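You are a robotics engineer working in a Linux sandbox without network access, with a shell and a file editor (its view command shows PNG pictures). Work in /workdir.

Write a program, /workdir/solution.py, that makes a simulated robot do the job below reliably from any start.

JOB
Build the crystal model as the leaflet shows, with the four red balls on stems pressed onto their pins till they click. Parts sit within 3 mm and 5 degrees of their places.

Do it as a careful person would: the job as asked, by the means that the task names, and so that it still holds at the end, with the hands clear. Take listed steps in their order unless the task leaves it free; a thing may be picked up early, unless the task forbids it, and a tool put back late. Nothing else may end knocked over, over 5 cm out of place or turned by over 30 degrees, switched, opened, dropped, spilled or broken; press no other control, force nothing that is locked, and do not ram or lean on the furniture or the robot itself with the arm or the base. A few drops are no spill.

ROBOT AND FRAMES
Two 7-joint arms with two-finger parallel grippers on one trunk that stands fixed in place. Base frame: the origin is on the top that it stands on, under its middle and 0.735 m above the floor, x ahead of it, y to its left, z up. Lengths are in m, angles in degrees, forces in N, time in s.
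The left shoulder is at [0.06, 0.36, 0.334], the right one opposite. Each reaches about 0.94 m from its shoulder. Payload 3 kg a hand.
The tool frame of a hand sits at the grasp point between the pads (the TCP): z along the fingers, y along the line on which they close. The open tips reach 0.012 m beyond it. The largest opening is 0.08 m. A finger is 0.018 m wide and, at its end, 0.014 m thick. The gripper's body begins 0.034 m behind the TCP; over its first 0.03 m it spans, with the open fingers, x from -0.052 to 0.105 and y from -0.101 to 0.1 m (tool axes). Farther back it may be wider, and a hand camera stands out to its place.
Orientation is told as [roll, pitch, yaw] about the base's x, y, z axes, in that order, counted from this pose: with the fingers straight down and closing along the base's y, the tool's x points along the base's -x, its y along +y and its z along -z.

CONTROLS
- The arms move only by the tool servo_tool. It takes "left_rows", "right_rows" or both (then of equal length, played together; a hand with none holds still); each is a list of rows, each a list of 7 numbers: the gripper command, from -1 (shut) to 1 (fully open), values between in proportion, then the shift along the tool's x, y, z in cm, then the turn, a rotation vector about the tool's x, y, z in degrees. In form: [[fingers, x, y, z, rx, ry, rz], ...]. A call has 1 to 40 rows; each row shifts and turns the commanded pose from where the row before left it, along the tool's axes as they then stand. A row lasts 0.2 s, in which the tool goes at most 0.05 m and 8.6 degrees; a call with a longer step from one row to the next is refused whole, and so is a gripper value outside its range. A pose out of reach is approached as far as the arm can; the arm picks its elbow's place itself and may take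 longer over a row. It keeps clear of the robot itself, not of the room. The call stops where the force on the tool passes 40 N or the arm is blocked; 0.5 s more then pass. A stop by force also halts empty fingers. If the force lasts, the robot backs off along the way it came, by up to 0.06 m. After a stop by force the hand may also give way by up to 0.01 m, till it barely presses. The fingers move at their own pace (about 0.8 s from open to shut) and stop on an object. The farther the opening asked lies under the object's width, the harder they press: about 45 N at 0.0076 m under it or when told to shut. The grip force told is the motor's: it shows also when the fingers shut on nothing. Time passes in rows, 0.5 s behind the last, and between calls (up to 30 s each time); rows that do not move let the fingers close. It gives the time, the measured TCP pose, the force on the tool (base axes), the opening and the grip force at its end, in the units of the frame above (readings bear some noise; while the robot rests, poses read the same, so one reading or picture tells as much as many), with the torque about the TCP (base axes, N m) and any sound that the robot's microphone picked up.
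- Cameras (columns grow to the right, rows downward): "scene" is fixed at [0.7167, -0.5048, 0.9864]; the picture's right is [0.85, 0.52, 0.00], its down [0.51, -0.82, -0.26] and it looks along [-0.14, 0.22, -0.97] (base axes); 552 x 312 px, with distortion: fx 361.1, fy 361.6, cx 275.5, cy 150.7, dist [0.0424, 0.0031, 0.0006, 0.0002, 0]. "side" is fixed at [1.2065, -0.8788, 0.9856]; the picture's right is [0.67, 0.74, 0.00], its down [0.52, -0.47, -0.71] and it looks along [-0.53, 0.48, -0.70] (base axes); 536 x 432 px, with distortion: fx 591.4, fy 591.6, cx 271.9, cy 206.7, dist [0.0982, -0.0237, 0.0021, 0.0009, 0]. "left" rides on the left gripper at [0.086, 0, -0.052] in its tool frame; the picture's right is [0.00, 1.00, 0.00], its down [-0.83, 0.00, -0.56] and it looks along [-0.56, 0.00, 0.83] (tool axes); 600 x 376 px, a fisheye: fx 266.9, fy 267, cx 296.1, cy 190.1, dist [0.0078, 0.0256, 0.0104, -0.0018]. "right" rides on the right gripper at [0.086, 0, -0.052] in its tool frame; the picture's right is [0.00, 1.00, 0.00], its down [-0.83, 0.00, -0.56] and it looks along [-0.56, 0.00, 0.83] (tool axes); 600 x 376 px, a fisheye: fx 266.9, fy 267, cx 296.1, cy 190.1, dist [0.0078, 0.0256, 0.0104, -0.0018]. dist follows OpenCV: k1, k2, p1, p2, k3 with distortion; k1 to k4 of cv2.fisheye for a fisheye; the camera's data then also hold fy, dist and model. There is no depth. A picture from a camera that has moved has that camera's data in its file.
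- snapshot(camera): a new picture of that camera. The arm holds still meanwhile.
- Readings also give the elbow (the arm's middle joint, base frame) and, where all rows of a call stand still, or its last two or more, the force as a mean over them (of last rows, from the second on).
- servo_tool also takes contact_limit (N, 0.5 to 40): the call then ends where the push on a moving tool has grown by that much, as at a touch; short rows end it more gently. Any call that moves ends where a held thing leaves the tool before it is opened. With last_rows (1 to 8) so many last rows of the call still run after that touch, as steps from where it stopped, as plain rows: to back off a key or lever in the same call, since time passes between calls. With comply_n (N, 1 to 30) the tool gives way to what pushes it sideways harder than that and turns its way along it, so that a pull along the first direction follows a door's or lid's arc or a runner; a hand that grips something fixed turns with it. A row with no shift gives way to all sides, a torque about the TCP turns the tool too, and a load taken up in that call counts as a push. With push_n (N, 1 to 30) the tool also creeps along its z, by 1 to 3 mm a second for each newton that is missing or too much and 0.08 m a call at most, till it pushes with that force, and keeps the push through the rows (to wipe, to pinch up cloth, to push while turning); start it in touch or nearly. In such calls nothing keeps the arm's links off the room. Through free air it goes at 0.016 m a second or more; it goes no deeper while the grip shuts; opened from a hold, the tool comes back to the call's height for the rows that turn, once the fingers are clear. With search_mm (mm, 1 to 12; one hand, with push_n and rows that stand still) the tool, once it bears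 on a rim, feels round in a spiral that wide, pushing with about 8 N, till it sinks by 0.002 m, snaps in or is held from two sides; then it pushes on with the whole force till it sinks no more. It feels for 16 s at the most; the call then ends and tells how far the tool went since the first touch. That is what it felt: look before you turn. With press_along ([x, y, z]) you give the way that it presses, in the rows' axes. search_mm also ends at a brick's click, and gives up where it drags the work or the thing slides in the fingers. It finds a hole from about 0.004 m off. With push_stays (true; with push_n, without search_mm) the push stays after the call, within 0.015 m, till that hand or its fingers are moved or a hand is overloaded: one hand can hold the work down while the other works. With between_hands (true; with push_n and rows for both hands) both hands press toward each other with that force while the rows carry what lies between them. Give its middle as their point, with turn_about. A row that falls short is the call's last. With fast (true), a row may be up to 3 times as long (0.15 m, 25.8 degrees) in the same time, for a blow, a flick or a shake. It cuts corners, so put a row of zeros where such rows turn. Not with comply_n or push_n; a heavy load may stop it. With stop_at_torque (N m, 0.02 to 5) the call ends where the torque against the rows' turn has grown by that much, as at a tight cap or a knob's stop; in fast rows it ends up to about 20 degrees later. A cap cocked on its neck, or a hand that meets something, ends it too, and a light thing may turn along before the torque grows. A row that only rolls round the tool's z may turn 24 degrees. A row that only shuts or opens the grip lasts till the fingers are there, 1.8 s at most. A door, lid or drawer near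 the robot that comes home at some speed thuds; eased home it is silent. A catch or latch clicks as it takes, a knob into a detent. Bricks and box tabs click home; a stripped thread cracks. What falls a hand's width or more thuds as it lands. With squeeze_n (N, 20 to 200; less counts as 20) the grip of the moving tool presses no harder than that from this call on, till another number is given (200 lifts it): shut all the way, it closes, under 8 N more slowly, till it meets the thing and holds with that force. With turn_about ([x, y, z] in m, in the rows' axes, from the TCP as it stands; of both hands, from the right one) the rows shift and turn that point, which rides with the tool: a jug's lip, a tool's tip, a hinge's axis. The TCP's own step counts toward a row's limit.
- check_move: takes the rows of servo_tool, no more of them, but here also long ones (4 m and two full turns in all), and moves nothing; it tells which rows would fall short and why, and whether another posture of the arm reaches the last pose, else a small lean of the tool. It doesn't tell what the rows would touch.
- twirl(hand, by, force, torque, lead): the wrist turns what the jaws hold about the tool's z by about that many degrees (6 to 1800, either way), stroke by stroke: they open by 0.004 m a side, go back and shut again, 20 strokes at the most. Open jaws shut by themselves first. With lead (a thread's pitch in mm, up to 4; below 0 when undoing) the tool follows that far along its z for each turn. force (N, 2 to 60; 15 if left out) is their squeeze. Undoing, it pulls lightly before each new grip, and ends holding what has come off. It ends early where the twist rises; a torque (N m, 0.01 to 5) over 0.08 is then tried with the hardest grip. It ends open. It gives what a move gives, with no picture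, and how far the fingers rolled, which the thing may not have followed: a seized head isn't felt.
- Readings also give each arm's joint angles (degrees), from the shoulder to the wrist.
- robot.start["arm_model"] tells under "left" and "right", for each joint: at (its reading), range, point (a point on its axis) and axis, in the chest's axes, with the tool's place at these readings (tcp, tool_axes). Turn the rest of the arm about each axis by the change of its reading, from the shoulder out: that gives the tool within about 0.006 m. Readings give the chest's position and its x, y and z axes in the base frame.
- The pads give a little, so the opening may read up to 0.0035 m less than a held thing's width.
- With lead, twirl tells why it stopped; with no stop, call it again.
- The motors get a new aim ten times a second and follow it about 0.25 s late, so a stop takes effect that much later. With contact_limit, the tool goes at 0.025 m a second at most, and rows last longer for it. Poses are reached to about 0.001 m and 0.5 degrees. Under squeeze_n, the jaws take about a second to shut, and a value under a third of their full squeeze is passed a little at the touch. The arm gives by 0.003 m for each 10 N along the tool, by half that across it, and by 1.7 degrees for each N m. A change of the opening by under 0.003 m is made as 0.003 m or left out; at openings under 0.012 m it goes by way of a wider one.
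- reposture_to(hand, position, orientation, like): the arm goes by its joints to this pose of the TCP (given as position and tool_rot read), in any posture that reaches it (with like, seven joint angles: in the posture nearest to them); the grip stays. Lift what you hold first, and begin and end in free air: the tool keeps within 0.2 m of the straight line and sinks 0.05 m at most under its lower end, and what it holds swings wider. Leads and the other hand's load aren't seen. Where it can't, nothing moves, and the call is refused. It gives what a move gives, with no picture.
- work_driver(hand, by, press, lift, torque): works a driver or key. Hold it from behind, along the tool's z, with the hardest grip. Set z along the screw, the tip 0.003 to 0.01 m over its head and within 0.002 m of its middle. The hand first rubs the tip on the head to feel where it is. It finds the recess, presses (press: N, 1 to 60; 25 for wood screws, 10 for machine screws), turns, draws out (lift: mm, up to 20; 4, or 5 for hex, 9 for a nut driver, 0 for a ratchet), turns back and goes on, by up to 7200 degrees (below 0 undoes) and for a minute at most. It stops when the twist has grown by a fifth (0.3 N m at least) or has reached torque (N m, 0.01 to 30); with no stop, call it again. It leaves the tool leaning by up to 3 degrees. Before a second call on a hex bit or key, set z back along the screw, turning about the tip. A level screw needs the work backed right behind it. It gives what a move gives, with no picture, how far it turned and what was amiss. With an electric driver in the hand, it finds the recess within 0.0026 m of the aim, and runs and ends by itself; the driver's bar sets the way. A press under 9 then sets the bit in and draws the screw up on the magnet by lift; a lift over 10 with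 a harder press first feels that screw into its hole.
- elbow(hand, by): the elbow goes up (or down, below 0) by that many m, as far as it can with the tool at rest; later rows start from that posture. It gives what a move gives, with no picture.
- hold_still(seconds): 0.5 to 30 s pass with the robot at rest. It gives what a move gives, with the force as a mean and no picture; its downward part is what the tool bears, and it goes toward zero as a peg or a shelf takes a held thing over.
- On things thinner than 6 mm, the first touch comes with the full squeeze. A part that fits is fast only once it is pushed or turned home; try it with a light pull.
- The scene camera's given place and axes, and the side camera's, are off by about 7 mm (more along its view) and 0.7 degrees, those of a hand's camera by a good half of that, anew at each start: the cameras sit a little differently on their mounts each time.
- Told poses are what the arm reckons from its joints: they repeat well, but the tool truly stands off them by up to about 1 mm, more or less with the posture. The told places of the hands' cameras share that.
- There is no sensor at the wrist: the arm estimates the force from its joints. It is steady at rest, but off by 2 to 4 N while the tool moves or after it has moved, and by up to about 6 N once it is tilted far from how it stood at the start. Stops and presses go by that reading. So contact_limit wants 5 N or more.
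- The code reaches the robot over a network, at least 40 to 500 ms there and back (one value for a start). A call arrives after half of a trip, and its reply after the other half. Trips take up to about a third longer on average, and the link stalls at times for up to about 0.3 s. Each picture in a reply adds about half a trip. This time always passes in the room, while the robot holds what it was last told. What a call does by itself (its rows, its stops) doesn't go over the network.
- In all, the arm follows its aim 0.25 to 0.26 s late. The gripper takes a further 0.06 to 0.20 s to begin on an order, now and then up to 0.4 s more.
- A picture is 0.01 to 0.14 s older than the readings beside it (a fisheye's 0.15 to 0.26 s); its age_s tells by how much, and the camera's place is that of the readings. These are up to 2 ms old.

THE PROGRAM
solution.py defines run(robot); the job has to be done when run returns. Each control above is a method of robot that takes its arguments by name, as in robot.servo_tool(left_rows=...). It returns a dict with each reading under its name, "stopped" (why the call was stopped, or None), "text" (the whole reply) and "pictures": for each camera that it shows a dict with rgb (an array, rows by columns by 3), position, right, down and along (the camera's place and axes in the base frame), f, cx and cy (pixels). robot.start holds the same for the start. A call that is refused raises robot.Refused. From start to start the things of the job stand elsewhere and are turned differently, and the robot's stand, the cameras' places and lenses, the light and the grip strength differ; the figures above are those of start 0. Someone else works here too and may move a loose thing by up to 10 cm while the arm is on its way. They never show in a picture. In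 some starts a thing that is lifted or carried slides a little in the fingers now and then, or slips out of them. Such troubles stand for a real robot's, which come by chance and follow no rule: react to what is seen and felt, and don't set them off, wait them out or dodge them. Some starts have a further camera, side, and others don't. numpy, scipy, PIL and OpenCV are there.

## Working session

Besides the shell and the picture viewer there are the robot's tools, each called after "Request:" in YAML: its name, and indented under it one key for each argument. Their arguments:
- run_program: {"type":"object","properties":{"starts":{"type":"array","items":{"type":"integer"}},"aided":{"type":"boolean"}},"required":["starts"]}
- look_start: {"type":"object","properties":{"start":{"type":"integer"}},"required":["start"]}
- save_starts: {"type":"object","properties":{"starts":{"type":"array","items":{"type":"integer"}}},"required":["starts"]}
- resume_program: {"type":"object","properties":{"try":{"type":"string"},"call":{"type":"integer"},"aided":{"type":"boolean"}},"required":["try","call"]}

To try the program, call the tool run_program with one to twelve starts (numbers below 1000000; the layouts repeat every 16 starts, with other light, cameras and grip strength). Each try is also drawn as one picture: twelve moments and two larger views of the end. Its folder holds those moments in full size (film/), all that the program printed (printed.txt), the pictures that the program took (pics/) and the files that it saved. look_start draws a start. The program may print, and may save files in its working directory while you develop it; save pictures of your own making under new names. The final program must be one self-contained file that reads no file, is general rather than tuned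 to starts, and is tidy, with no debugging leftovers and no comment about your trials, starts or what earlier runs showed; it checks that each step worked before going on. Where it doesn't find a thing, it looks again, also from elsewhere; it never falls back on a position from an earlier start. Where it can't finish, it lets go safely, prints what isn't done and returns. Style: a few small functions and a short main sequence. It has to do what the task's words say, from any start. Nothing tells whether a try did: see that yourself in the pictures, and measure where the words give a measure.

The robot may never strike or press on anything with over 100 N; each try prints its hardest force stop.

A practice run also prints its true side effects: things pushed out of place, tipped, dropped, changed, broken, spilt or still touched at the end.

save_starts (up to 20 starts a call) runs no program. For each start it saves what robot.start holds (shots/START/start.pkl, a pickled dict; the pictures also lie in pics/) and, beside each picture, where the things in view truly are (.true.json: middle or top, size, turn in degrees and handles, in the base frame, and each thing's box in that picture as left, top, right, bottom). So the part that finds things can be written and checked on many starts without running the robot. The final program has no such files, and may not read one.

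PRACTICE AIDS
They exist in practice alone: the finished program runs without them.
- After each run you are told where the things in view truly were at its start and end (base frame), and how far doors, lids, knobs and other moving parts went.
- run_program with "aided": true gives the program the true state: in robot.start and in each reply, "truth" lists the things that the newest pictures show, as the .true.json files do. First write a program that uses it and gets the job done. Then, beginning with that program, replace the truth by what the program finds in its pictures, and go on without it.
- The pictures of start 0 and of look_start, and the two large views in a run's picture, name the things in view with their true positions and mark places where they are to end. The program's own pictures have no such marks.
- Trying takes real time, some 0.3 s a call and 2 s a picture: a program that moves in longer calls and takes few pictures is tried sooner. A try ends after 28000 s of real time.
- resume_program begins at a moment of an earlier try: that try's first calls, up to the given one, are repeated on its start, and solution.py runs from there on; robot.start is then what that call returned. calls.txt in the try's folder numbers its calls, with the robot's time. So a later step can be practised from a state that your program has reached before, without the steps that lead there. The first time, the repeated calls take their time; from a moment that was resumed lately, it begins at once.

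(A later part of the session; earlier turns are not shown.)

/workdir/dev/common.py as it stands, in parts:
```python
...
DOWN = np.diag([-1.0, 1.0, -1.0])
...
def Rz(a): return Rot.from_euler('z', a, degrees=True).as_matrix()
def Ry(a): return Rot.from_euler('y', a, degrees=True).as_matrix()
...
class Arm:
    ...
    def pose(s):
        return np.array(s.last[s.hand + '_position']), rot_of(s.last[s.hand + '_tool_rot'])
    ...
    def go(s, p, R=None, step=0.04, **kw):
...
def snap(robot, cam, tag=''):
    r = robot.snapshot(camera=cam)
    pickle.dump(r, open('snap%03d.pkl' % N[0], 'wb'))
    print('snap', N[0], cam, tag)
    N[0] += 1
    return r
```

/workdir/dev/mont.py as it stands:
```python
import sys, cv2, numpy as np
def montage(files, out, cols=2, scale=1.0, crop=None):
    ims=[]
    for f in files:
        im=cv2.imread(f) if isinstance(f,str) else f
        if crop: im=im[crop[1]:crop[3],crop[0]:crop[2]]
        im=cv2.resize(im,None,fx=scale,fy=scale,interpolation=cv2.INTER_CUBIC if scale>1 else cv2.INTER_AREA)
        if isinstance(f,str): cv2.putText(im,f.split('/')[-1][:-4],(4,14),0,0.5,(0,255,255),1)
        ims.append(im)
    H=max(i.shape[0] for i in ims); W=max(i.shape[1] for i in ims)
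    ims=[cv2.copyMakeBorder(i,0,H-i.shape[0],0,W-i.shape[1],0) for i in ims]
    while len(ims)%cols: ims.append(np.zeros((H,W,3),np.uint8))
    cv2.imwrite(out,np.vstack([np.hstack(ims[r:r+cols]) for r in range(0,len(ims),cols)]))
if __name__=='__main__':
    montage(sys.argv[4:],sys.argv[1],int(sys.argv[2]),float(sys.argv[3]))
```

```bash
cd /workdir; R=$(ls -d runs/* | tail -1); echo $R; cut -c1-190 $R/printed.txt | grep -v ^snap; python3 dev/mont.py tmp/b.png 3 1.0 $(ls $R/pics/*_right.png | tail -n +2)
```

```text
runs/004_start0
go left [0.4  0.25 0.45] err [-0.1 -0.2 -0.5] [ 0.2 -0.1 -0.2] None F [-1.7, -0.4, 0.3] q [20.7, -36.9, -2.2, 136.1, -1.2, 80.6, 19.4] t 2.4 []
go right [ 0.45 -0.26  0.3 ] err [ 0.   0.1 -0.5] [0.2 0.  0. ] None F [-0.9, -0.3, 0.1] q [-7.9, -24.8, 21.7, 147.5, 10.5, 56.2, 6.1] t 4.4 []
arr [0.45, -0.2599, 0.2995] [-0.2, 0.0, 0.0] F [-0.9, -0.3, 0.1] None gap 0.0799 None {'t': 4.4}
[0, 0, 0, 0, 0, 0]x1 [0.45, -0.2604, 0.2996] [0.0, 0.0, 0.1] F [-1.0, -0.5, 0.3] [-0.95, -0.39, 0.27] gap 0.0799 None {'t': 5.2}
[0, 0, 0, 0, 0, 0]x1 [0.45, -0.2604, 0.2997] [0.0, 0.0, 0.1] F [-0.9, -0.4, 0.3] [-0.93, -0.38, 0.31] gap 0.0799 None {'t': 6.0}
hold [0.45, -0.2604, 0.2997] [0.0, 0.0, 0.1] F [-0.8, -0.3, 0.3] [-0.95, -0.38, 0.29] gap 0.0799 None {'t': 8.6}
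[0, 0.03, 0, 0, 0, 0]x1 [0.45, -0.2604, 0.2997] [0.0, 0.0, 0.1] F [-0.9, -0.4, 0.4] None gap 0.0799 None {'t': 9.3}
[0, 0.03, 0, 0, 0, 0]x1 [0.4494, -0.2595, 0.2998] [0.0, 0.0, 0.1] F [-1.2, -0.1, 0.1] None gap 0.0799 None {'t': 10.1}
[0, 0.03, 0, 0, 0, 0]x1 [0.4494, -0.2595, 0.2998] [0.0, 0.0, 0.1] F [-1.3, -0.1, 0.1] None gap 0.0799 None {'t': 10.9}
[0, -0.03, 0, 0, 0, 0]x1 [0.4494, -0.2596, 0.2998] [0.0, 0.0, 0.1] F [-1.2, -0.2, 0.2] None gap 0.0799 None {'t': 11.7}
[0, -0.03, 0, 0, 0, 0]x1 [0.4494, -0.2595, 0.2998] [0.0, 0.0, 0.1] F [-1.2, -0.3, 0.4] None gap 0.0799 None {'t': 12.5}
[0, -0.03, 0, 0, 0, 0]x1 [0.4502, -0.2604, 0.2998] [0.0, 0.0, 0.1] F [-1.4, -0.4, 0.2] None gap 0.0799 None {'t': 13.3}
[0, 0.1, 0, 0, 0, 0]x1 [0.4494, -0.2594, 0.2997] [0.0, 0.0, 0.1] F [-1.2, -0.7, -0.2] None gap 0.0799 None {'t': 14.1}
[0, -0.1, 0, 0, 0, 0]x1 [0.4506, -0.26, 0.3] [0.0, 0.0, 0.1] F [-0.2, 0.2, 0.2] None gap 0.0799 None {'t': 14.9}
[0, 1, 0, 0, 0, 0]x1 [0.4497, -0.2499, 0.2997] [-0.1, 0.0, 0.1] F [0.1, -0.4, -0.7] None gap 0.0799 None {'t': 15.7}
[0, -1, 0, 0, 0, 0]x1 [0.4504, -0.2596, 0.2999] [0.0, 0.0, 0.0] F [-0.4, 0.2, 0.8] None gap 0.0799 None {'t': 16.5}
[0, 1, 0, 0, 0, 0]x1 [0.4498, -0.2499, 0.2997] [-0.1, 0.0, 0.1] F [0.0, 0.1, 0.5] None gap 0.0799 None {'t': 17.3}
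[0, -1, 0, 0, 0, 0]x1 [0.4496, -0.2599, 0.2999] [0.0, 0.0, 0.1] F [-0.8, 1.4, 0.5] None gap 0.0799 None {'t': 18.1}
[0, 1, 0, 0, 0, 0]x6 [0.4496, -0.2496, 0.2999] [0.0, 0.0, 0.1] F [-0.8, 0.1, 0.5] [-0.69, 0.26, 0.37] gap 0.0799 None {'t': 19.9}
[0, -1, 0, 0, 0, 0]x6 [0.4502, -0.2598, 0.2998] [0.0, 0.0, 0.1] F [-1.6, 1.8, 0.4] [-1.54, 1.53, 0.53] gap 0.0799 None {'t': 21.7}
[0, 1, 0, 0, 0, 0]x6 [0.4499, -0.2495, 0.2999] [0.0, 0.0, 0.1] F [-1.1, 0.9, 0.5] [-1.17, 1.1, 0.39] gap 0.0799 None {'t': 23.5}
[0, -1, 0, 0, 0, 0]x6 [0.4502, -0.2598, 0.2997] [0.0, 0.0, 0.1] F [-1.4, 1.1, 0.4] [-1.36, 1.06, 0.29] gap 0.0799 None {'t': 25.3}
[0, 0.2, 0, 0, 0, 0]x5 [0.4498, -0.2499, 0.3001] [0.0, 0.0, 0.1] F [-1.0, -0.3, -0.1] None gap 0.0799 None {'t': 26.9}
[0, -0.2, 0, 0, 0, 0]x5 [0.4502, -0.2598, 0.2999] [0.0, 0.0, 0.1] F [-0.5, 0.2, 1.3] None gap 0.0799 None {'t': 28.5}
[0, 0.2, 0, 0, 0, 0]x5 [0.45, -0.2499, 0.2995] [0.0, 0.0, 0.1] F [-1.1, -0.8, 2.3] None gap 0.0799 None {'t': 30.1}
[0, -0.2, 0, 0, 0, 0]x5 [0.4502, -0.2602, 0.3004] [0.0, 0.0, 0.1] F [-1.6, 0.1, 1.7] None gap 0.0799 None {'t': 31.7}
[0, 4, 0, 0, 0, 0]x3 [0.4499, -0.1399, 0.2996] [-0.2, 0.0, 0.0] F [0.4, 1.0, -0.6] None gap 0.0799 None {'t': 32.9}
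[0, -4, 0, 0, 0, 0]x3 [0.4496, -0.2604, 0.2999] [0.2, 0.0, 0.1] F [-2.2, -0.1, -1.1] None gap 0.0799 None {'t': 34.0}
[0, 4, 0, 0, 0, 0]x3 [0.4498, -0.1398, 0.3002] [-0.1, 0.0, 0.1] F [0.0, 1.3, 1.0] None gap 0.0799 None {'t': 35.4}
[0, -4, 0, 0, 0, 0]x3 [0.4496, -0.2598, 0.2996] [0.2, 0.0, 0.1] F [-0.5, 0.7, 0.6] None gap 0.0799 None {'t': 36.6}
fingers 0.2 0.048 0.1 37.8
go right [ 0.395 -0.174  0.25 ] err [ 0.3 -0.7  0.1] [ 0.4  0.3 -0. ] None F [0.4, -0.4, -0.3] q [6.4, -23.8, 23.5, 154.6, 11.9, 48.2, -24.9] t 39.6 []
go right [ 0.395 -0.174  0.14 ] err [0.4 1.7 0.7] [-0.1 -0.1  0.1] None F [-0.9, 0.6, -0.3] q [3.7, -5.8, 26.8, 159.1, 6.3, 26.2, -20.2] t 40.8 []
go right [ 0.395 -0.174  0.083] err [-0.9 -0.1 -0.5] [-0.1 -0.1  0.2] None F [0.4, 0.8, 0.9] q [3.1, 6.8, 23.6, 158.9, -9.9, 15.0, -8.8] t 43.8 []
fingers -1 0.03 45.0 45.7
shut [0.3942, -0.1741, 0.0826] [0.1, -0.2, 44.8] F [0.2, 0.8, 0.8] [0.33, 0.69, 0.85] gap 0.03 None {'t': 45.7}
go right [ 0.395 -0.174  0.12 ] err [ 0.1 -0.2  0.4] [-0.3  0.3  0.1] None F [-0.1, 0.8, 0.6] q [2.4, -1.6, 27.1, 159.2, 2.4, 22.6, -17.7] t 47.2 []
go right [ 0.395 -0.174  0.27 ] err [-0.3  0.4 -0.7] [0.2 0.  0. ] None F [0.3, 0.1, 0.2] q [4.7, -26.5, 24.7, 153.3, 13.5, 51.8, -26.4] t 48.8 []
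go right [ 0.55   -0.2945  0.27  ] err [0.8 0.3 0. ] [-0.  -0.3 -0.2] None F [-0.1, 0.0, 0.4] q [-6.9, -4.8, 14.4, 133.9, 1.7, 50.5, -38.8] t 50.6 []
go right [ 0.55   -0.2945  0.19  ] err [-0.7 -0.5 -0.3] [-0.1 -0.1 -0.2] None F [-0.4, -0.1, 0.1] q [-6.7, 3.5, 14.2, 137.9, -1.1, 38.7, -36.8] t 52.0 []
go right [ 0.55   -0.2945  0.115 ] err [0.2 0.4 0.3] [-0.1 -0.1 -0.1] None F [-0.8, 0.5, 0.4] q [-5.7, 13.7, 12.6, 138.6, -5.9, 28.1, -33.3] t 55.8 []
[0, 0, 0.2, 0, 0, 0]x3 [0.5502, -0.2945, 0.113] [0.1, -0.1, 45.1] F [-1.0, 1.3, 0.1] [-1.11, 1.31, -0.12] gap 0.03 None {'t': 57.2}
[0, 0, 0.2, 0, 0, 0]x3 [0.5502, -0.2941, 0.1111] [0.1, -0.1, 45.1] F [-1.2, 1.2, -0.2] [-1.14, 1.18, -0.31] gap 0.03 None {'t': 58.4}
[0, 0, 0.2, 0, 0, 0]x3 [0.5505, -0.2944, 0.109] [0.1, -0.1, 45.1] F [-1.2, 1.0, -0.4] [-1.05, 1.01, -0.44] gap 0.03 None {'t': 59.6}
[0, 0, 0.2, 0, 0, 0]x3 [0.5503, -0.2943, 0.1069] [0.2, 0.2, 44.7] F [-1.6, 2.2, 0.2] [-1.36, 1.24, -0.38] gap 0.03 None {'t': 61.2}
[0, 0, 0.2, 0, 0, 0]x3 [0.5502, -0.2943, 0.1047] [0.0, 0.3, 44.7] F [-1.1, 0.5, -0.4] [-1.11, 0.79, -0.21] gap 0.03 None {'t': 62.4}
[0, 0, 0.2, 0, 0, 0]x3 [0.5504, -0.2942, 0.1035] [0.0, 0.3, 44.7] F [-1.0, 0.4, -0.5] [-1.19, 0.6, -0.31] gap 0.03 None {'t': 63.6}
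[0, 0, 0.2, 0, 0, 0]x3 [0.5503, -0.294, 0.1011] [-0.1, 0.3, 44.7] F [-1.0, 0.0, -1.1] [-1.13, 0.19, -1.15] gap 0.03 None {'t': 64.8}
[0, 0, 0.2, 0, 0, 0]x3 [0.5503, -0.2942, 0.0988] [0.0, 0.3, 44.7] F [-1.5, 0.3, -0.6] [-1.54, 0.42, -0.6] gap 0.03 None {'t': 66.0}
[0, 0, 0.2, 0, 0, 0]x3 [0.5502, -0.2942, 0.0977] [0.0, 0.3, 44.7] F [-1.4, 0.0, 1.2] [-1.35, 0.04, 0.84] gap 0.03 None {'t': 67.2}
[0, 0, 0.2, 0, 0, 0]x3 [0.5503, -0.2941, 0.0976] [0.0, 0.3, 44.7] F [-2.1, -0.4, 4.8] [-2.16, -0.32, 4.77] gap 0.03 None {'t': 68.4}
[0, 0, 0.2, 0, 0, 0]x3 [0.5508, -0.2937, 0.0979] [0.0, 0.3, 44.7] F [-3.5, 0.1, 9.4] [-3.58, 0.01, 9.51] gap 0.03 None {'t': 69.6}
[0, 0, 0.2, 0, 0, 0]x3 [0.5508, -0.2936, 0.0977] [0.0, 0.2, 44.8] F [-3.6, 0.7, 13.5] [-3.62, 0.64, 13.56] gap 0.03 None {'t': 70.8}
[0, 0, 0.2, 0, 0, 0]x3 [0.5509, -0.294, 0.0968] [0.2, 0.0, 44.8] F [-7.1, 1.2, 17.5] [-7.23, 1.22, 17.3] gap 0.03 None {'t': 72.0, 'heard': 'snap'}
[0, 0, 0.2, 0, 0, 0]x3 [0.5509, -0.294, 0.0968] [0.2, 0.0, 44.8] F [-8.9, 1.0, 21.9] [-8.81, 1.08, 21.99] gap 0.03 None {'t': 73.2}
[0, 0, -0.2, 0, 0, 0]x3 [0.5509, -0.294, 0.0968] [0.2, 0.0, 44.8] F [-7.9, 1.3, 19.5] [-7.86, 1.26, 19.45] gap 0.03 None {'t': 74.5}
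[0, 0, -0.2, 0, 0, 0]x3 [0.5509, -0.294, 0.0967] [0.1, 0.0, 44.8] F [-5.8, 1.7, 14.5] [-5.8, 1.67, 14.48] gap 0.03 None {'t': 75.7}
[0, 0, -0.2, 0, 0, 0]x3 [0.5508, -0.2939, 0.0967] [0.1, 0.1, 44.8] F [-2.5, 0.2, 9.1] [-2.39, 0.27, 9.21] gap 0.03 None {'t': 76.9}
[0, 0, -0.2, 0, 0, 0]x3 [0.5509, -0.294, 0.0968] [0.1, 0.2, 44.8] F [-4.2, 0.8, 5.7] [-4.14, 0.9, 5.59] gap 0.03 None {'t': 78.1}
[0, 0, -0.2, 0, 0, 0]x3 [0.5501, -0.2945, 0.0966] [0.2, 0.2, 44.7] F [-1.1, -2.8, -2.3] [-0.8, -2.38, -2.13] gap 0.03 None {'t': 79.3}
[0, 0, -0.2, 0, 0, 0]x3 [0.5501, -0.2945, 0.0966] [0.2, 0.3, 44.7] F [-1.7, -2.5, -4.5] [-1.68, -2.64, -4.54] gap 0.03 None {'t': 80.5}
fingers 0.1 0.044 0.0 81.9
open [0.5501, -0.2945, 0.0966] [0.2, 0.3, 44.7] F [-0.5, 0.3, -0.3] [-0.57, -0.2, -0.48] gap 0.044 None {'t': 81.9}
go right [ 0.55   -0.2945  0.25  ] err [-0.1  0.3  2.5] [ 0.   0.  -0.3] None F [0.1, 0.4, 0.0] q [-6.4, -3.3, 14.0, 135.0, 1.1, 48.1, -38.4] t 83.5 []
fingers -0.1 0.0358 0.1 84.5
go right [ 0.404 -0.254  0.25 ] err [-1.   0.3  0.1] [-0.4 -0.1  0.6] None F [-0.6, 0.7, -0.8] q [-2.8, -28.7, 21.0, 158.8, 13.7, 48.8, 7.3] t 86.2 []
go right [ 0.404 -0.254  0.13 ] err [-0.2 -0.2  0.6] [ 0.1 -0.  -0.6] None F [-0.5, 1.1, -0.3] q [-6.3, -7.5, 25.3, 163.4, 7.9, 23.6, 11.1] t 87.6 []
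go right [ 0.404 -0.254  0.066] err [0.7 0.4 0.3] [ 0.1 -0.  -0.1] None F [-0.6, -0.1, 0.2] q [-6.3, 8.3, 19.5, 161.8, -15.4, 10.7, 28.0] t 91.0 []
fingers -1 0.0134 45.0 92.3
shut [0.4046, -0.2537, 0.0662] [-0.1, 0.0, 0.1] F [-0.7, -0.1, 0.4] [-0.57, -0.19, 0.41] gap 0.0134 None {'t': 92.3}
go right [ 0.404 -0.254  0.11 ] err [ 0.  -0.6 -0.1] [0.1 0.1 0.2] None F [-0.3, -0.2, 0.4] q [-8.3, -2.7, 26.2, 163.4, 3.5, 19.2, 14.9] t 94.0 []
go right [ 0.404 -0.254  0.25 ] err [ 0.   0.3 -0.4] [-0.   0.2  0.3] None F [-1.3, 0.1, 0.4] q [-6.2, -28.8, 24.5, 158.3, 15.3, 49.5, 5.8] t 95.6 []
go right [ 0.6047 -0.2942  0.25  ] err [1.3 0.3 0.3] [-0.3 -0.1 -0.4] None F [-0.5, 0.1, -1.3] q [-15.1, 6.2, 22.2, 124.1, -2.7, 49.9, 8.3] t 97.7 []
go right [ 0.6047 -0.2942  0.235 ] err [-0.8  0.3 -0.6] [0.3 0.1 0.1] None F [-1.5, 0.9, -0.3] q [-14.7, 7.5, 22.0, 125.1, -4.2, 48.1, 10.0] t 98.5 []
go right [ 0.6047 -0.2942  0.145 ] err [0.3 0.2 0.5] [ 0.1 -0.3  0.1] None F [0.2, 1.1, 0.3] q [-12.8, 17.3, 19.4, 127.7, -9.8, 36.1, 13.9] t 102.8 []
thread [0.605, -0.294, 0.1455] [-0.1, -0.3, -0.1] F [0.2, 1.1, 0.3] None gap 0.0134 None {'t': 102.8}
fingers -0.2 0.0323 0.0 104.2
open [0.605, -0.2941, 0.1454] [0.4, -0.1, -0.1] F [-0.2, 1.6, -0.3] [-0.08, 1.43, -0.28] gap 0.0323 None {'t': 104.2}
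go right [ 0.6047 -0.2942  0.25  ] err [-0.5  0.5  0.6] [ 0.  -0.3  0.2] None F [-0.4, 1.1, -0.3] q [-14.1, 5.8, 21.4, 124.6, -2.8, 49.7, 9.1] t 105.5 []
```

View /workdir/tmp/b.png

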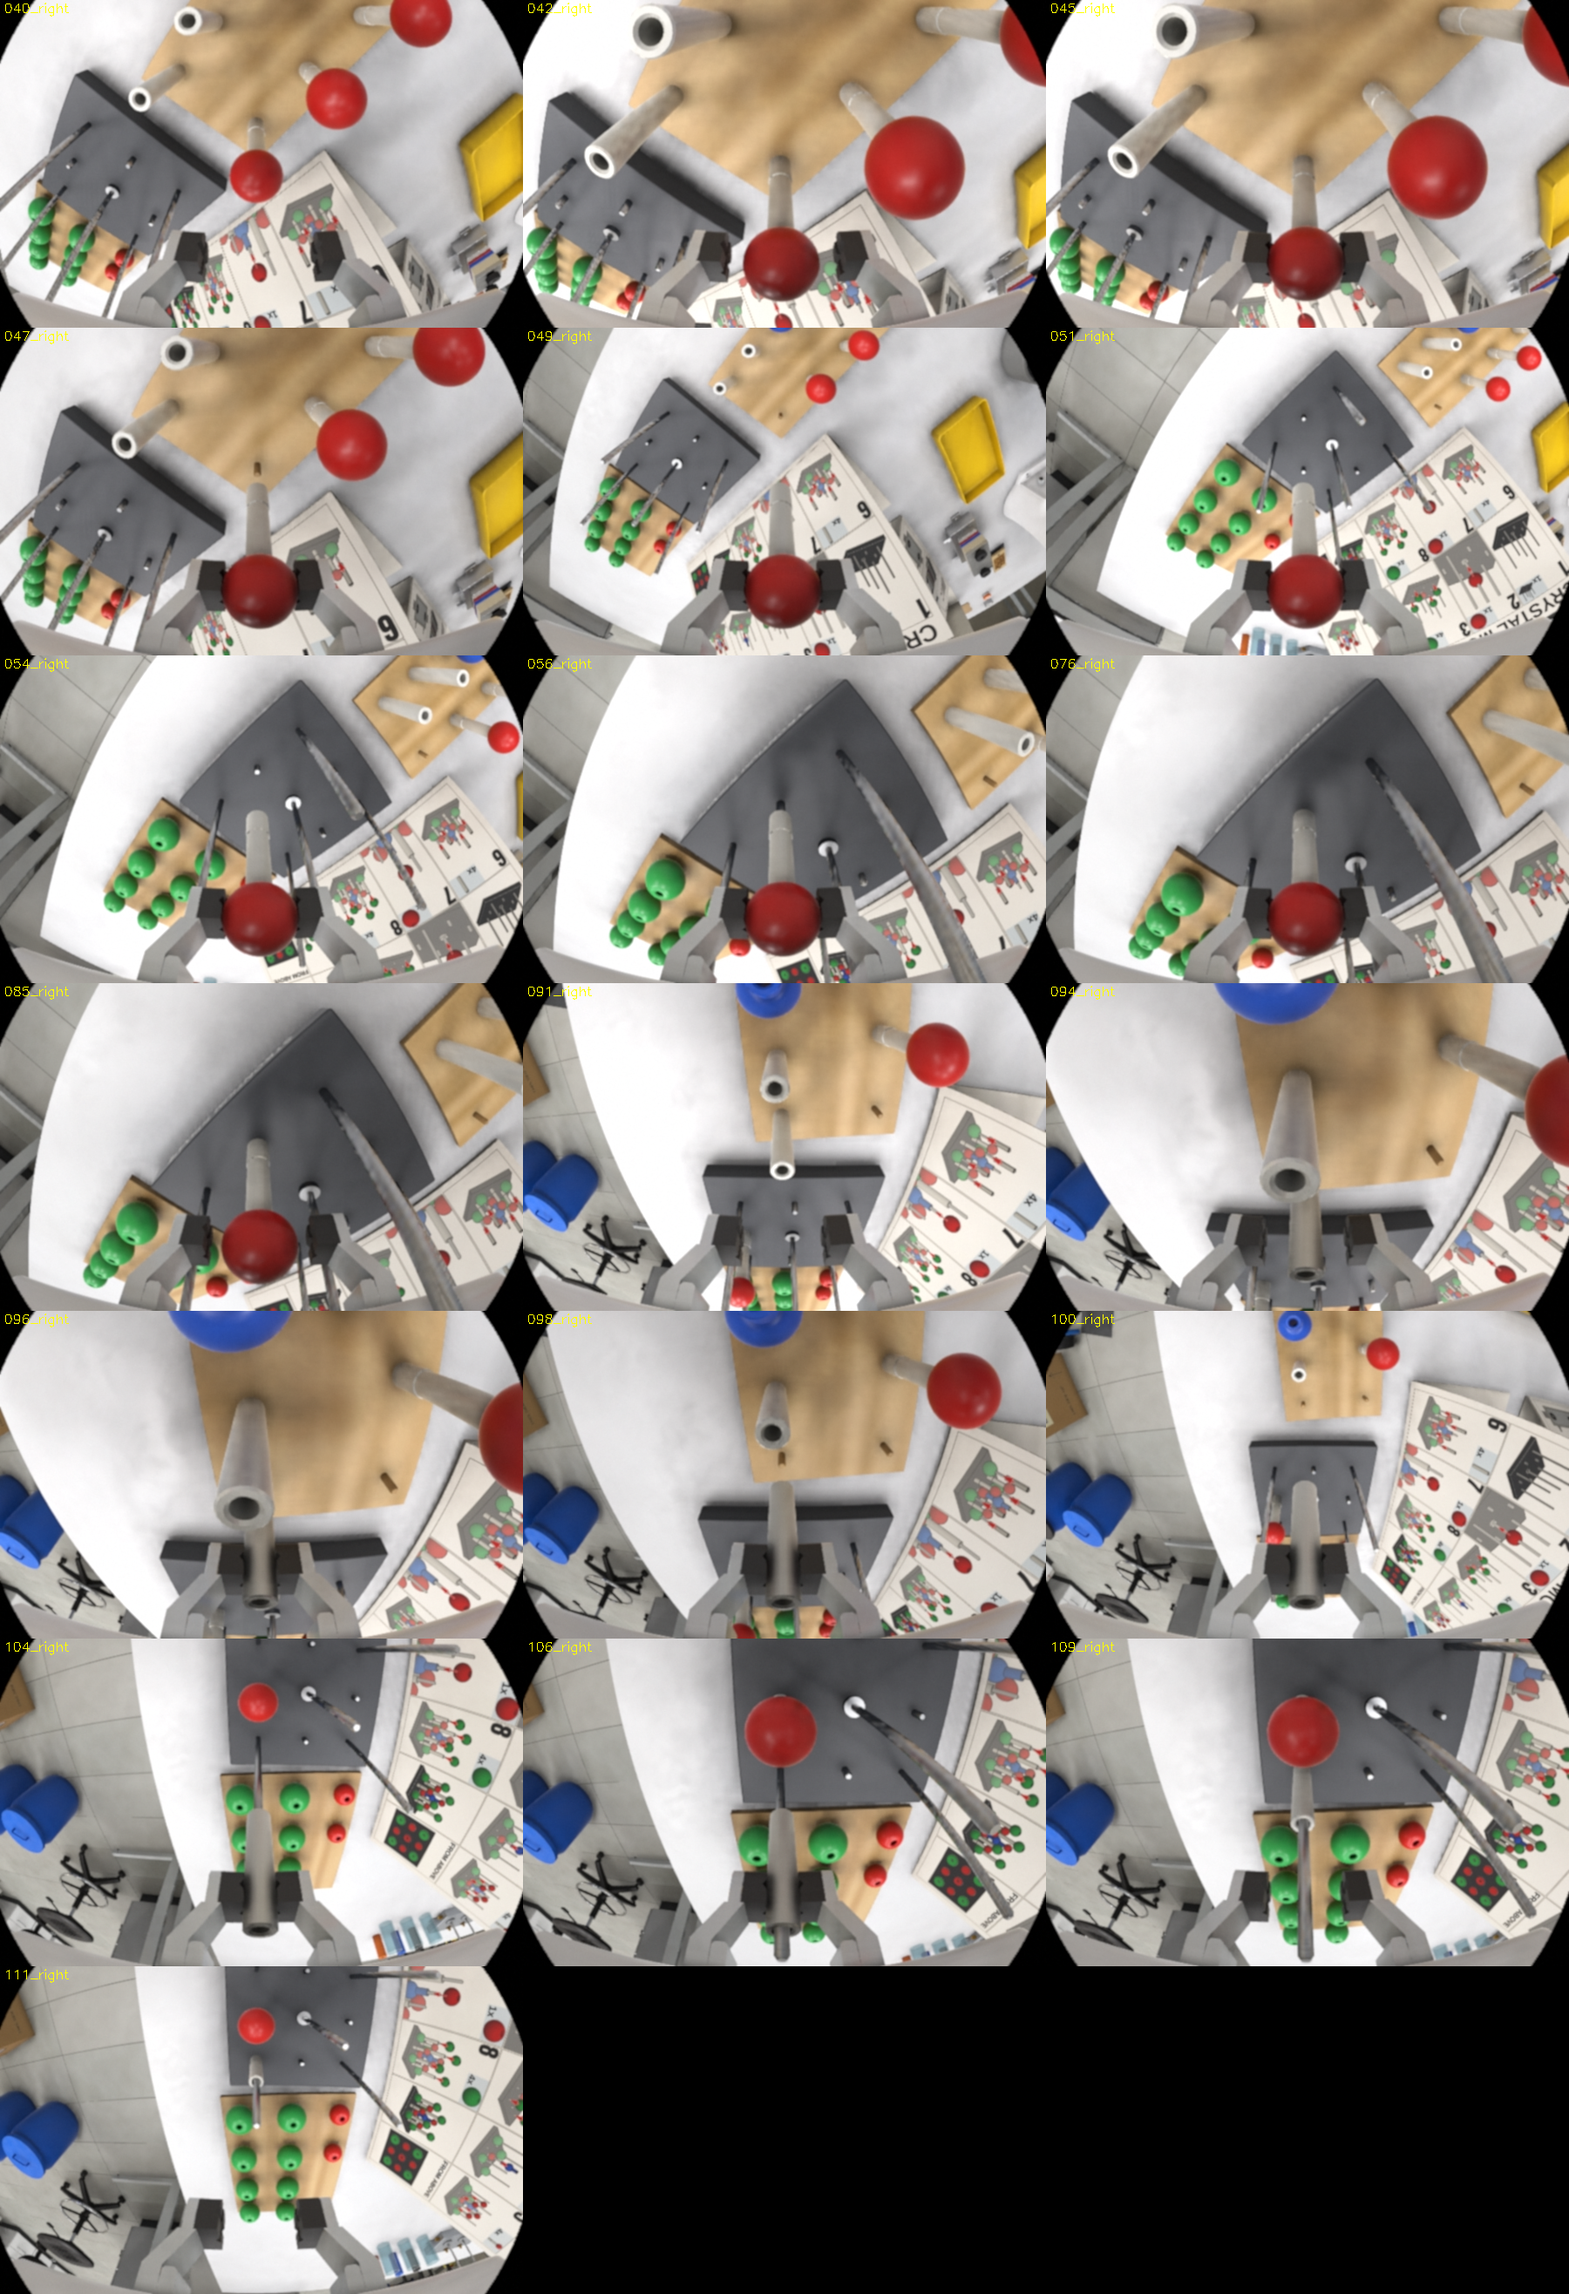

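```bash
cd /workdir; cat > dev/e4.py <<'E'
def run(robot):
    r = Arm(robot, 'right'); l = Arm(robot, 'left')
    p = l.pose()[0]
    l.go([p[0], p[1], 0.42], DOWN); l.go([0.40, 0.30, 0.45], DOWN)
    p = r.pose()[0]
    r.go([p[0], p[1], 0.33], DOWN)
    for x, y, z, yaw, tilt in [(0.34, -0.27, 0.27, 0, 34), (0.60, -0.27, 0.25, 0, 0), (0.62, -0.25, 0.30, 90, 0), (0.47, -0.25, 0.30, 90, 0),
            (0.34, -0.25, 0.28, 90, 34), (0.55, -0.23, 0.30, 90, 34), (0.72, -0.23, 0.28, 90, 34), (0.76, -0.27, 0.26, 180, 30), (0.55, -0.27, 0.26, 180, 0), (0.38, -0.27, 0.25, 180, 0)]:
        r.go([x, y, z], Rz(yaw) @ Ry(tilt) @ DOWN); snap(robot, 'right')
    print('\n' * 3000)
E
cat dev/common.py dev/e4.py > solution.py
```

```text
(no output)
```

Request:
run_program:
  starts: [2,5,8,12,14,15]
  aided: true

```text
start 2: the program ran to its end; ended at 29 s after 23 calls; force stops 0; side effects: none; picture: runs/005_start2/film.png
truly, at the start (base frame, m): strontium ball middle [0.715, -0.335, 0.027], turned -1.0 degrees; spacer tube middle [0.187, -0.35, 0.044], turned 23.0 degrees; strontium ball middle [0.716, -0.263, 0.027], turned -1.0 degrees; strontium ball middle [0.787, -0.336, 0.027], turned -1.0 degrees; spacer tube middle [0.232, -0.331, 0.044], turned 23.0 degrees; strontium ball middle [0.788, -0.264, 0.027], turned -1.0 degrees; strontium ball middle [0.859, -0.336, 0.027], turned -1.0 degrees; spacer tube middle [0.322, -0.292, 0.044], turned 23.0 degrees; strontium ball middle [0.86, -0.264, 0.027], turned -1.0 degrees; strontium ball middle [0.931, -0.337, 0.027], turned -1.0 degrees; spacer tube middle [0.367, -0.273, 0.044], turned 23.0 degrees; strontium ball middle [0.932, -0.265, 0.027], turned -1.0 degrees; oxygen ball middle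 [0.717, -0.191, 0.022], turned -1.0 degrees; oxygen ball middle [0.789, -0.192, 0.022], turned -1.0 degrees; titanium ball middle [0.277, -0.311, 0.049], turned 23.0 degrees; oxygen stem middle [0.159, -0.275, 0.053], turned 113.0 degrees
truly, at the end (base frame, m): strontium ball middle [0.715, -0.335, 0.027], turned -1.0 degrees; spacer tube middle [0.187, -0.35, 0.044], turned 23.0 degrees; strontium ball middle [0.716, -0.263, 0.027], turned -1.0 degrees; strontium ball middle [0.787, -0.336, 0.027], turned -1.0 degrees; spacer tube middle [0.232, -0.331, 0.044], turned 23.0 degrees; strontium ball middle [0.788, -0.264, 0.027], turned -1.0 degrees; strontium ball middle [0.859, -0.336, 0.027], turned -1.0 degrees; spacer tube middle [0.322, -0.292, 0.044], turned 23.0 degrees; strontium ball middle [0.86, -0.264, 0.027], turned -1.0 degrees; strontium ball middle [0.931, -0.337, 0.027], turned -1.0 degrees; spacer tube middle [0.367, -0.273, 0.044], turned 23.0 degrees; strontium ball middle [0.932, -0.265, 0.027], turned -1.0 degrees; oxygen ball middle [0.717, -0.191, 0.022], turned -1.0 degrees; oxygen ball middle [0.789, -0.192, 0.022], turned -1.0 degrees; titanium ball middle [0.277, -0.311, 0.049], turned 23.0 degrees; oxygen stem middle [0.159, -0.275, 0.053], turned 113.0 degrees

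start 5: the program ran to its end; ended at 36 s after 23 calls; force stops 0; side effects: none; picture: runs/005_start5/film.png
truly, at the start (base frame, m): strontium ball middle [0.713, -0.361, 0.027], turned -6.0 degrees; spacer tube middle [0.168, -0.361, 0.044], turned 1.0 degrees; strontium ball middle [0.721, -0.29, 0.027], turned -6.0 degrees; strontium ball middle [0.785, -0.369, 0.027], turned -6.0 degrees; spacer tube middle [0.217, -0.36, 0.044], turned 1.0 degrees; strontium ball middle [0.793, -0.297, 0.027], turned -6.0 degrees; strontium ball middle [0.856, -0.377, 0.027], turned -6.0 degrees; spacer tube middle [0.315, -0.358, 0.044], turned 1.0 degrees; strontium ball middle [0.864, -0.305, 0.027], turned -6.0 degrees; strontium ball middle [0.928, -0.384, 0.027], turned -6.0 degrees; spacer tube middle [0.364, -0.357, 0.044], turned 1.0 degrees; strontium ball middle [0.936, -0.313, 0.027], turned -6.0 degrees; oxygen ball middle [0.729, -0.218, 0.022], turned -6.0 degrees; oxygen ball middle [0.8, -0.226, 0.022], turned -6.0 degrees; titanium ball middle [0.266, -0.359, 0.049], turned 1.0 degrees; oxygen stem middle [0.17, -0.28, 0.053], turned 91.0 degrees
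truly, at the end (base frame, m): strontium ball middle [0.713, -0.361, 0.027], turned -6.0 degrees; spacer tube middle [0.168, -0.361, 0.044], turned 1.0 degrees; strontium ball middle [0.721, -0.29, 0.027], turned -6.0 degrees; strontium ball middle [0.785, -0.369, 0.027], turned -6.0 degrees; spacer tube middle [0.217, -0.36, 0.044], turned 1.0 degrees; strontium ball middle [0.793, -0.297, 0.027], turned -6.0 degrees; strontium ball middle [0.856, -0.377, 0.027], turned -6.0 degrees; spacer tube middle [0.315, -0.358, 0.044], turned 1.0 degrees; strontium ball middle [0.864, -0.305, 0.027], turned -6.0 degrees; strontium ball middle [0.928, -0.384, 0.027], turned -6.0 degrees; spacer tube middle [0.364, -0.357, 0.044], turned 1.0 degrees; strontium ball middle [0.936, -0.313, 0.027], turned -6.0 degrees; oxygen ball middle [0.729, -0.218, 0.022], turned -6.0 degrees; oxygen ball middle [0.8, -0.226, 0.022], turned -6.0 degrees; titanium ball middle [0.266, -0.359, 0.049], turned 1.0 degrees; oxygen stem middle [0.17, -0.28, 0.053], turned 91.0 degrees

start 8: the program ran to its end; ended at 26 s after 23 calls; force stops 0; side effects: none; picture: runs/005_start8/film.png
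truly, at the start (base frame, m): strontium ball middle [0.722, -0.36, 0.027], turned 11.0 degrees; spacer tube middle [0.219, -0.245, 0.044], turned 6.0 degrees; strontium ball middle [0.708, -0.29, 0.027], turned 11.0 degrees; strontium ball middle [0.792, -0.346, 0.027], turned 11.0 degrees; spacer tube middle [0.268, -0.241, 0.044], turned 6.0 degrees; strontium ball middle [0.778, -0.276, 0.027], turned 11.0 degrees; strontium ball middle [0.863, -0.332, 0.027], turned 11.0 degrees; spacer tube middle [0.365, -0.231, 0.044], turned 6.0 degrees; strontium ball middle [0.849, -0.262, 0.027], turned 11.0 degrees; strontium ball middle [0.934, -0.318, 0.027], turned 11.0 degrees; spacer tube middle [0.414, -0.227, 0.044], turned 6.0 degrees; strontium ball middle [0.919, -0.247, 0.027], turned 11.0 degrees; oxygen ball middle [0.694, -0.219, 0.022], turned 11.0 degrees; oxygen ball middle [0.764, -0.205, 0.022], turned 11.0 degrees; titanium ball middle [0.316, -0.236, 0.049], turned 6.0 degrees; oxygen stem middle [0.214, -0.166, 0.053], turned 96.0 degrees
truly, at the end (base frame, m): strontium ball middle [0.722, -0.36, 0.027], turned 11.0 degrees; spacer tube middle [0.219, -0.245, 0.044], turned 6.0 degrees; strontium ball middle [0.708, -0.29, 0.027], turned 11.0 degrees; strontium ball middle [0.792, -0.346, 0.027], turned 11.0 degrees; spacer tube middle [0.268, -0.241, 0.044], turned 6.0 degrees; strontium ball middle [0.778, -0.276, 0.027], turned 11.0 degrees; strontium ball middle [0.863, -0.332, 0.027], turned 11.0 degrees; spacer tube middle [0.365, -0.231, 0.044], turned 6.0 degrees; strontium ball middle [0.849, -0.262, 0.027], turned 11.0 degrees; strontium ball middle [0.934, -0.318, 0.027], turned 11.0 degrees; spacer tube middle [0.414, -0.227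, 0.044], turned 6.0 degrees; strontium ball middle [0.919, -0.247, 0.027], turned 11.0 degrees; oxygen ball middle [0.694, -0.219, 0.022], turned 11.0 degrees; oxygen ball middle [0.764, -0.205, 0.022], turned 11.0 degrees; titanium ball middle [0.316, -0.236, 0.049], turned 6.0 degrees; oxygen stem middle [0.214, -0.166, 0.053], turned 96.0 degrees

start 12: the program ran to its end; ended at 28 s after 23 calls; force stops 0; side effects: none; picture: runs/005_start12/film.png
truly, at the start (base frame, m): strontium ball middle [0.717, -0.313, 0.027], turned -20.0 degrees; spacer tube middle [0.193, -0.278, 0.044], turned -26.0 degrees; strontium ball middle [0.742, -0.246, 0.027], turned -20.0 degrees; strontium ball middle [0.785, -0.338, 0.027], turned -20.0 degrees; spacer tube middle [0.237, -0.3, 0.044], turned -26.0 degrees; strontium ball middle [0.809, -0.27, 0.027], turned -20.0 degrees; strontium ball middle [0.852, -0.363, 0.027], turned -20.0 degrees; spacer tube middle [0.325, -0.342, 0.044], turned -26.0 degrees; strontium ball middle [0.877, -0.295, 0.027], turned -20.0 degrees; strontium ball middle [0.92, -0.387, 0.027], turned -20.0 degrees; spacer tube middle [0.37, -0.363, 0.044], turned -26.0 degrees; strontium ball middle [0.945, -0.319, 0.027], turned -20.0 degrees; oxygen ball middle [0.766, -0.178, 0.022], turned -20.0 degrees; oxygen ball middle [0.834, -0.203, 0.022], turned -20.0 degrees; titanium ball middle [0.281, -0.321, 0.049], turned -26.0 degrees; oxygen stem middle [0.23, -0.207, 0.053], turned 64.0 degrees
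truly, at the end (base frame, m): strontium ball middle [0.717, -0.313, 0.027], turned -20.0 degrees; spacer tube middle [0.193, -0.278, 0.044], turned -26.0 degrees; strontium ball middle [0.742, -0.246, 0.027], turned -20.0 degrees; strontium ball middle [0.785, -0.338, 0.027], turned -20.0 degrees; spacer tube middle [0.237, -0.3, 0.044], turned -26.0 degrees; strontium ball middle [0.809, -0.27, 0.027], turned -20.0 degrees; strontium ball middle [0.852, -0.363, 0.027], turned -20.0 degrees; spacer tube middle [0.325, -0.342, 0.044], turned -26.0 degrees; strontium ball middle [0.877, -0.295, 0.027], turned -20.0 degrees; strontium ball middle [0.92, -0.387, 0.027], turned -20.0 degrees; spacer tube middle [0.37, -0.363, 0.044], turned -26.0 degrees; strontium ball middle [0.945, -0.319, 0.027], turned -20.0 degrees; oxygen ball middle [0.766, -0.178, 0.022], turned -20.0 degrees; oxygen ball middle [0.834, -0.203, 0.022], turned -20.0 degrees; titanium ball middle [0.281, -0.321, 0.049], turned -26.0 degrees; oxygen stem middle [0.23, -0.207, 0.053], turned 64.0 degrees

start 14: the program ran to its end; ended at 28 s after 23 calls; force stops 0; side effects: none; picture: runs/005_start14/film.png
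truly, at the start (base frame, m): strontium ball middle [0.742, -0.362, 0.027], turned 19.0 degrees; spacer tube middle [0.219, -0.251, 0.044], turned 5.0 degrees; strontium ball middle [0.718, -0.294, 0.027], turned 19.0 degrees; strontium ball middle [0.81, -0.338, 0.027], turned 19.0 degrees; spacer tube middle [0.268, -0.247, 0.044], turned 5.0 degrees; strontium ball middle [0.786, -0.27, 0.027], turned 19.0 degrees; strontium ball middle [0.878, -0.314, 0.027], turned 19.0 degrees; spacer tube middle [0.366, -0.239, 0.044], turned 5.0 degrees; strontium ball middle [0.854, -0.246, 0.027], turned 19.0 degrees; strontium ball middle [0.946, -0.29, 0.027], turned 19.0 degrees; spacer tube middle [0.415, -0.234, 0.044], turned 5.0 degrees; strontium ball middle [0.922, -0.222, 0.027], turned 19.0 degrees; oxygen ball middle [0.694, -0.226, 0.022], turned 19.0 degrees; oxygen ball middle [0.762, -0.202, 0.022], turned 19.0 degrees; titanium ball middle [0.317, -0.243, 0.049], turned 5.0 degrees; oxygen stem middle [0.216, -0.171, 0.053], turned 95.0 degrees
truly, at the end (base frame, m): strontium ball middle [0.742, -0.362, 0.027], turned 19.0 degrees; spacer tube middle [0.219, -0.251, 0.044], turned 5.0 degrees; strontium ball middle [0.718, -0.294, 0.027], turned 19.0 degrees; strontium ball middle [0.81, -0.338, 0.027], turned 19.0 degrees; spacer tube middle [0.268, -0.247, 0.044], turned 5.0 degrees; strontium ball middle [0.786, -0.27, 0.027], turned 19.0 degrees; strontium ball middle [0.878, -0.314, 0.027], turned 19.0 degrees; spacer tube middle [0.366, -0.239, 0.044], turned 5.0 degrees; strontium ball middle [0.854, -0.246, 0.027], turned 19.0 degrees; strontium ball middle [0.946, -0.29, 0.027], turned 19.0 degrees; spacer tube middle [0.415, -0.234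, 0.044], turned 5.0 degrees; strontium ball middle [0.922, -0.222, 0.027], turned 19.0 degrees; oxygen ball middle [0.694, -0.226, 0.022], turned 19.0 degrees; oxygen ball middle [0.762, -0.202, 0.022], turned 19.0 degrees; titanium ball middle [0.317, -0.243, 0.049], turned 5.0 degrees; oxygen stem middle [0.216, -0.171, 0.053], turned 95.0 degrees

start 15: the program ran to its end; ended at 26 s after 23 calls; force stops 0; side effects: none; picture: runs/005_start15/film.png
truly, at the start (base frame, m): strontium ball middle [0.741, -0.37, 0.027], turned 6.0 degrees; spacer tube middle [0.205, -0.361, 0.044], turned -3.0 degrees; strontium ball middle [0.733, -0.298, 0.027], turned 6.0 degrees; strontium ball middle [0.813, -0.362, 0.027], turned 6.0 degrees; spacer tube middle [0.254, -0.364, 0.044], turned -3.0 degrees; strontium ball middle [0.805, -0.29, 0.027], turned 6.0 degrees; strontium ball middle [0.884, -0.354, 0.027], turned 6.0 degrees; spacer tube middle [0.352, -0.369, 0.044], turned -3.0 degrees; strontium ball middle [0.876, -0.283, 0.027], turned 6.0 degrees; strontium ball middle [0.956, -0.346, 0.027], turned 6.0 degrees; spacer tube middle [0.401, -0.372, 0.044], turned -3.0 degrees; strontium ball middle [0.948, -0.275, 0.027], turned 6.0 degrees; oxygen ball middle [0.725, -0.227, 0.022], turned 6.0 degrees; oxygen ball middle [0.797, -0.219, 0.022], turned 6.0 degrees; titanium ball middle [0.303, -0.366, 0.049], turned -3.0 degrees; oxygen stem middle [0.212, -0.282, 0.053], turned 87.0 degrees
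truly, at the end (base frame, m): strontium ball middle [0.741, -0.37, 0.027], turned 6.0 degrees; spacer tube middle [0.205, -0.361, 0.044], turned -3.0 degrees; strontium ball middle [0.733, -0.298, 0.027], turned 6.0 degrees; strontium ball middle [0.813, -0.362, 0.027], turned 6.0 degrees; spacer tube middle [0.254, -0.364, 0.044], turned -3.0 degrees; strontium ball middle [0.805, -0.29, 0.027], turned 6.0 degrees; strontium ball middle [0.884, -0.354, 0.027], turned 6.0 degrees; spacer tube middle [0.352, -0.369, 0.044], turned -3.0 degrees; strontium ball middle [0.876, -0.283, 0.027], turned 6.0 degrees; strontium ball middle [0.956, -0.346, 0.027], turned 6.0 degrees; spacer tube middle [0.401, -0.372, 0.044], turned -3.0 degrees; strontium ball middle [0.948, -0.275, 0.027], turned 6.0 degrees; oxygen ball middle [0.725, -0.227, 0.022], turned 6.0 degrees; oxygen ball middle [0.797, -0.219, 0.022], turned 6.0 degrees; titanium ball middle [0.303, -0.366, 0.049], turned -3.0 degrees; oxygen stem middle [0.212, -0.282, 0.053], turned 87.0 degrees
```

```bash
cd /workdir; python3 dev/mont.py tmp/b.png 4 0.8 $(ls runs/005_start14/pics/*_right.png | tail -n +2) $(ls runs/005_start12/pics/*_right.png | sed -n '4p;6p') $(ls runs/005_start2/pics/*_right.png | sed -n '4p;6p')  $(ls runs/005_start5/pics/*_right.png | sed -n '4p;6p'); grep "go right" runs/005_start14/printed.txt | cut -c1-170
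```

```text
go right [ 0.4559 -0.5248  0.33  ] err [-0.2 -0.1 -0.1] [0. 0. 0.] None F [-0.9, 1.0, -0.6] q [-23.0, -20.4, 0.3, 140.6, 0.1, 59.8, -22.8] t 4.9 []
go right [ 0.34 -0.27  0.27] err [-0.5  1.   0.4] [ 0.26 -0.1  -0.08] None F [-2.0, 0.8, 0.3] q [-7.4, -19.7, 20.0, 146.0, 11.6, 86.7, 5.1] t 7.2 []
go right [ 0.6  -0.27  0.25] err [ 0.5 -1.1 -1. ] [-0.2  0.3  0.1] None F [-1.5, 1.0, -1.9] q [-9.5, 6.1, 19.0, 124.2, -2.2, 50.3, 11.0] t 9.5 []
go right [ 0.62 -0.25  0.3 ] err [-0.3 -0.8  0.6] [ 0.2 -0.  -0.1] None F [-2.1, 3.0, -1.5] q [-11.6, 5.9, 23.2, 116.6, -2.7, 57.8, -77.1] t 12.8 []
go right [ 0.47 -0.25  0.3 ] err [-0.2 -0.1 -0.1] [ 0.4 -0.1  0.1] None F [-0.3, 1.6, -0.3] q [-11.6, -21.5, 25.8, 144.2, 11.1, 55.4, -83.6] t 14.7 []
go right [ 0.34 -0.25  0.28] err [0.3 0.5 1.4] [-0.14  0.2  -0.08] None F [-2.7, 1.5, -0.5] q [-8.1, -39.7, 44.5, 156.1, -4.1, 70.5, -62.9] t 16.5 []
go right [ 0.55 -0.23  0.3 ] err [-0.1 -0.3 -1.4] [-0.39  0.   -0.17] None F [-3.5, 0.7, -1.3] q [-29.5, 6.3, 56.4, 119.5, -35.7, 77.9, -48.2] t 18.8 []
go right [ 0.72 -0.23  0.28] err [-0.2  0.2  0.5] [-0.11 -0.2   0.17] None F [-1.5, 0.8, -2.6] q [-12.1, 40.1, 45.4, 80.4, -55.8, 92.5, -50.2] t 20.7 []
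go right [ 0.76 -0.27  0.26] err [0.4 0.1 0.7] [ 0.15  0.2  -0.43] None F [-0.2, 1.5, -2.6] q [-47.4, 39.6, 61.9, 106.6, -67.3, 36.0, -130.5] t 23.9 []
go right [ 0.55 -0.27  0.26] err [-0.5  1.2  0.5] [-0.2 -0.   0.1] None F [-0.9, -0.4, -2.2] q [-82.0, 32.7, 97.3, 131.4, -38.5, 59.7, -141.4] t 26.0 []
go right [ 0.38 -0.27  0.25] err [0.3 0.  0.2] [0.2 0.3 0.2] None F [0.3, 1.8, -1.1] q [-112.1, 51.6, 125.8, 160.1, -44.8, 64.3, -129.6] t 27.9 []
```

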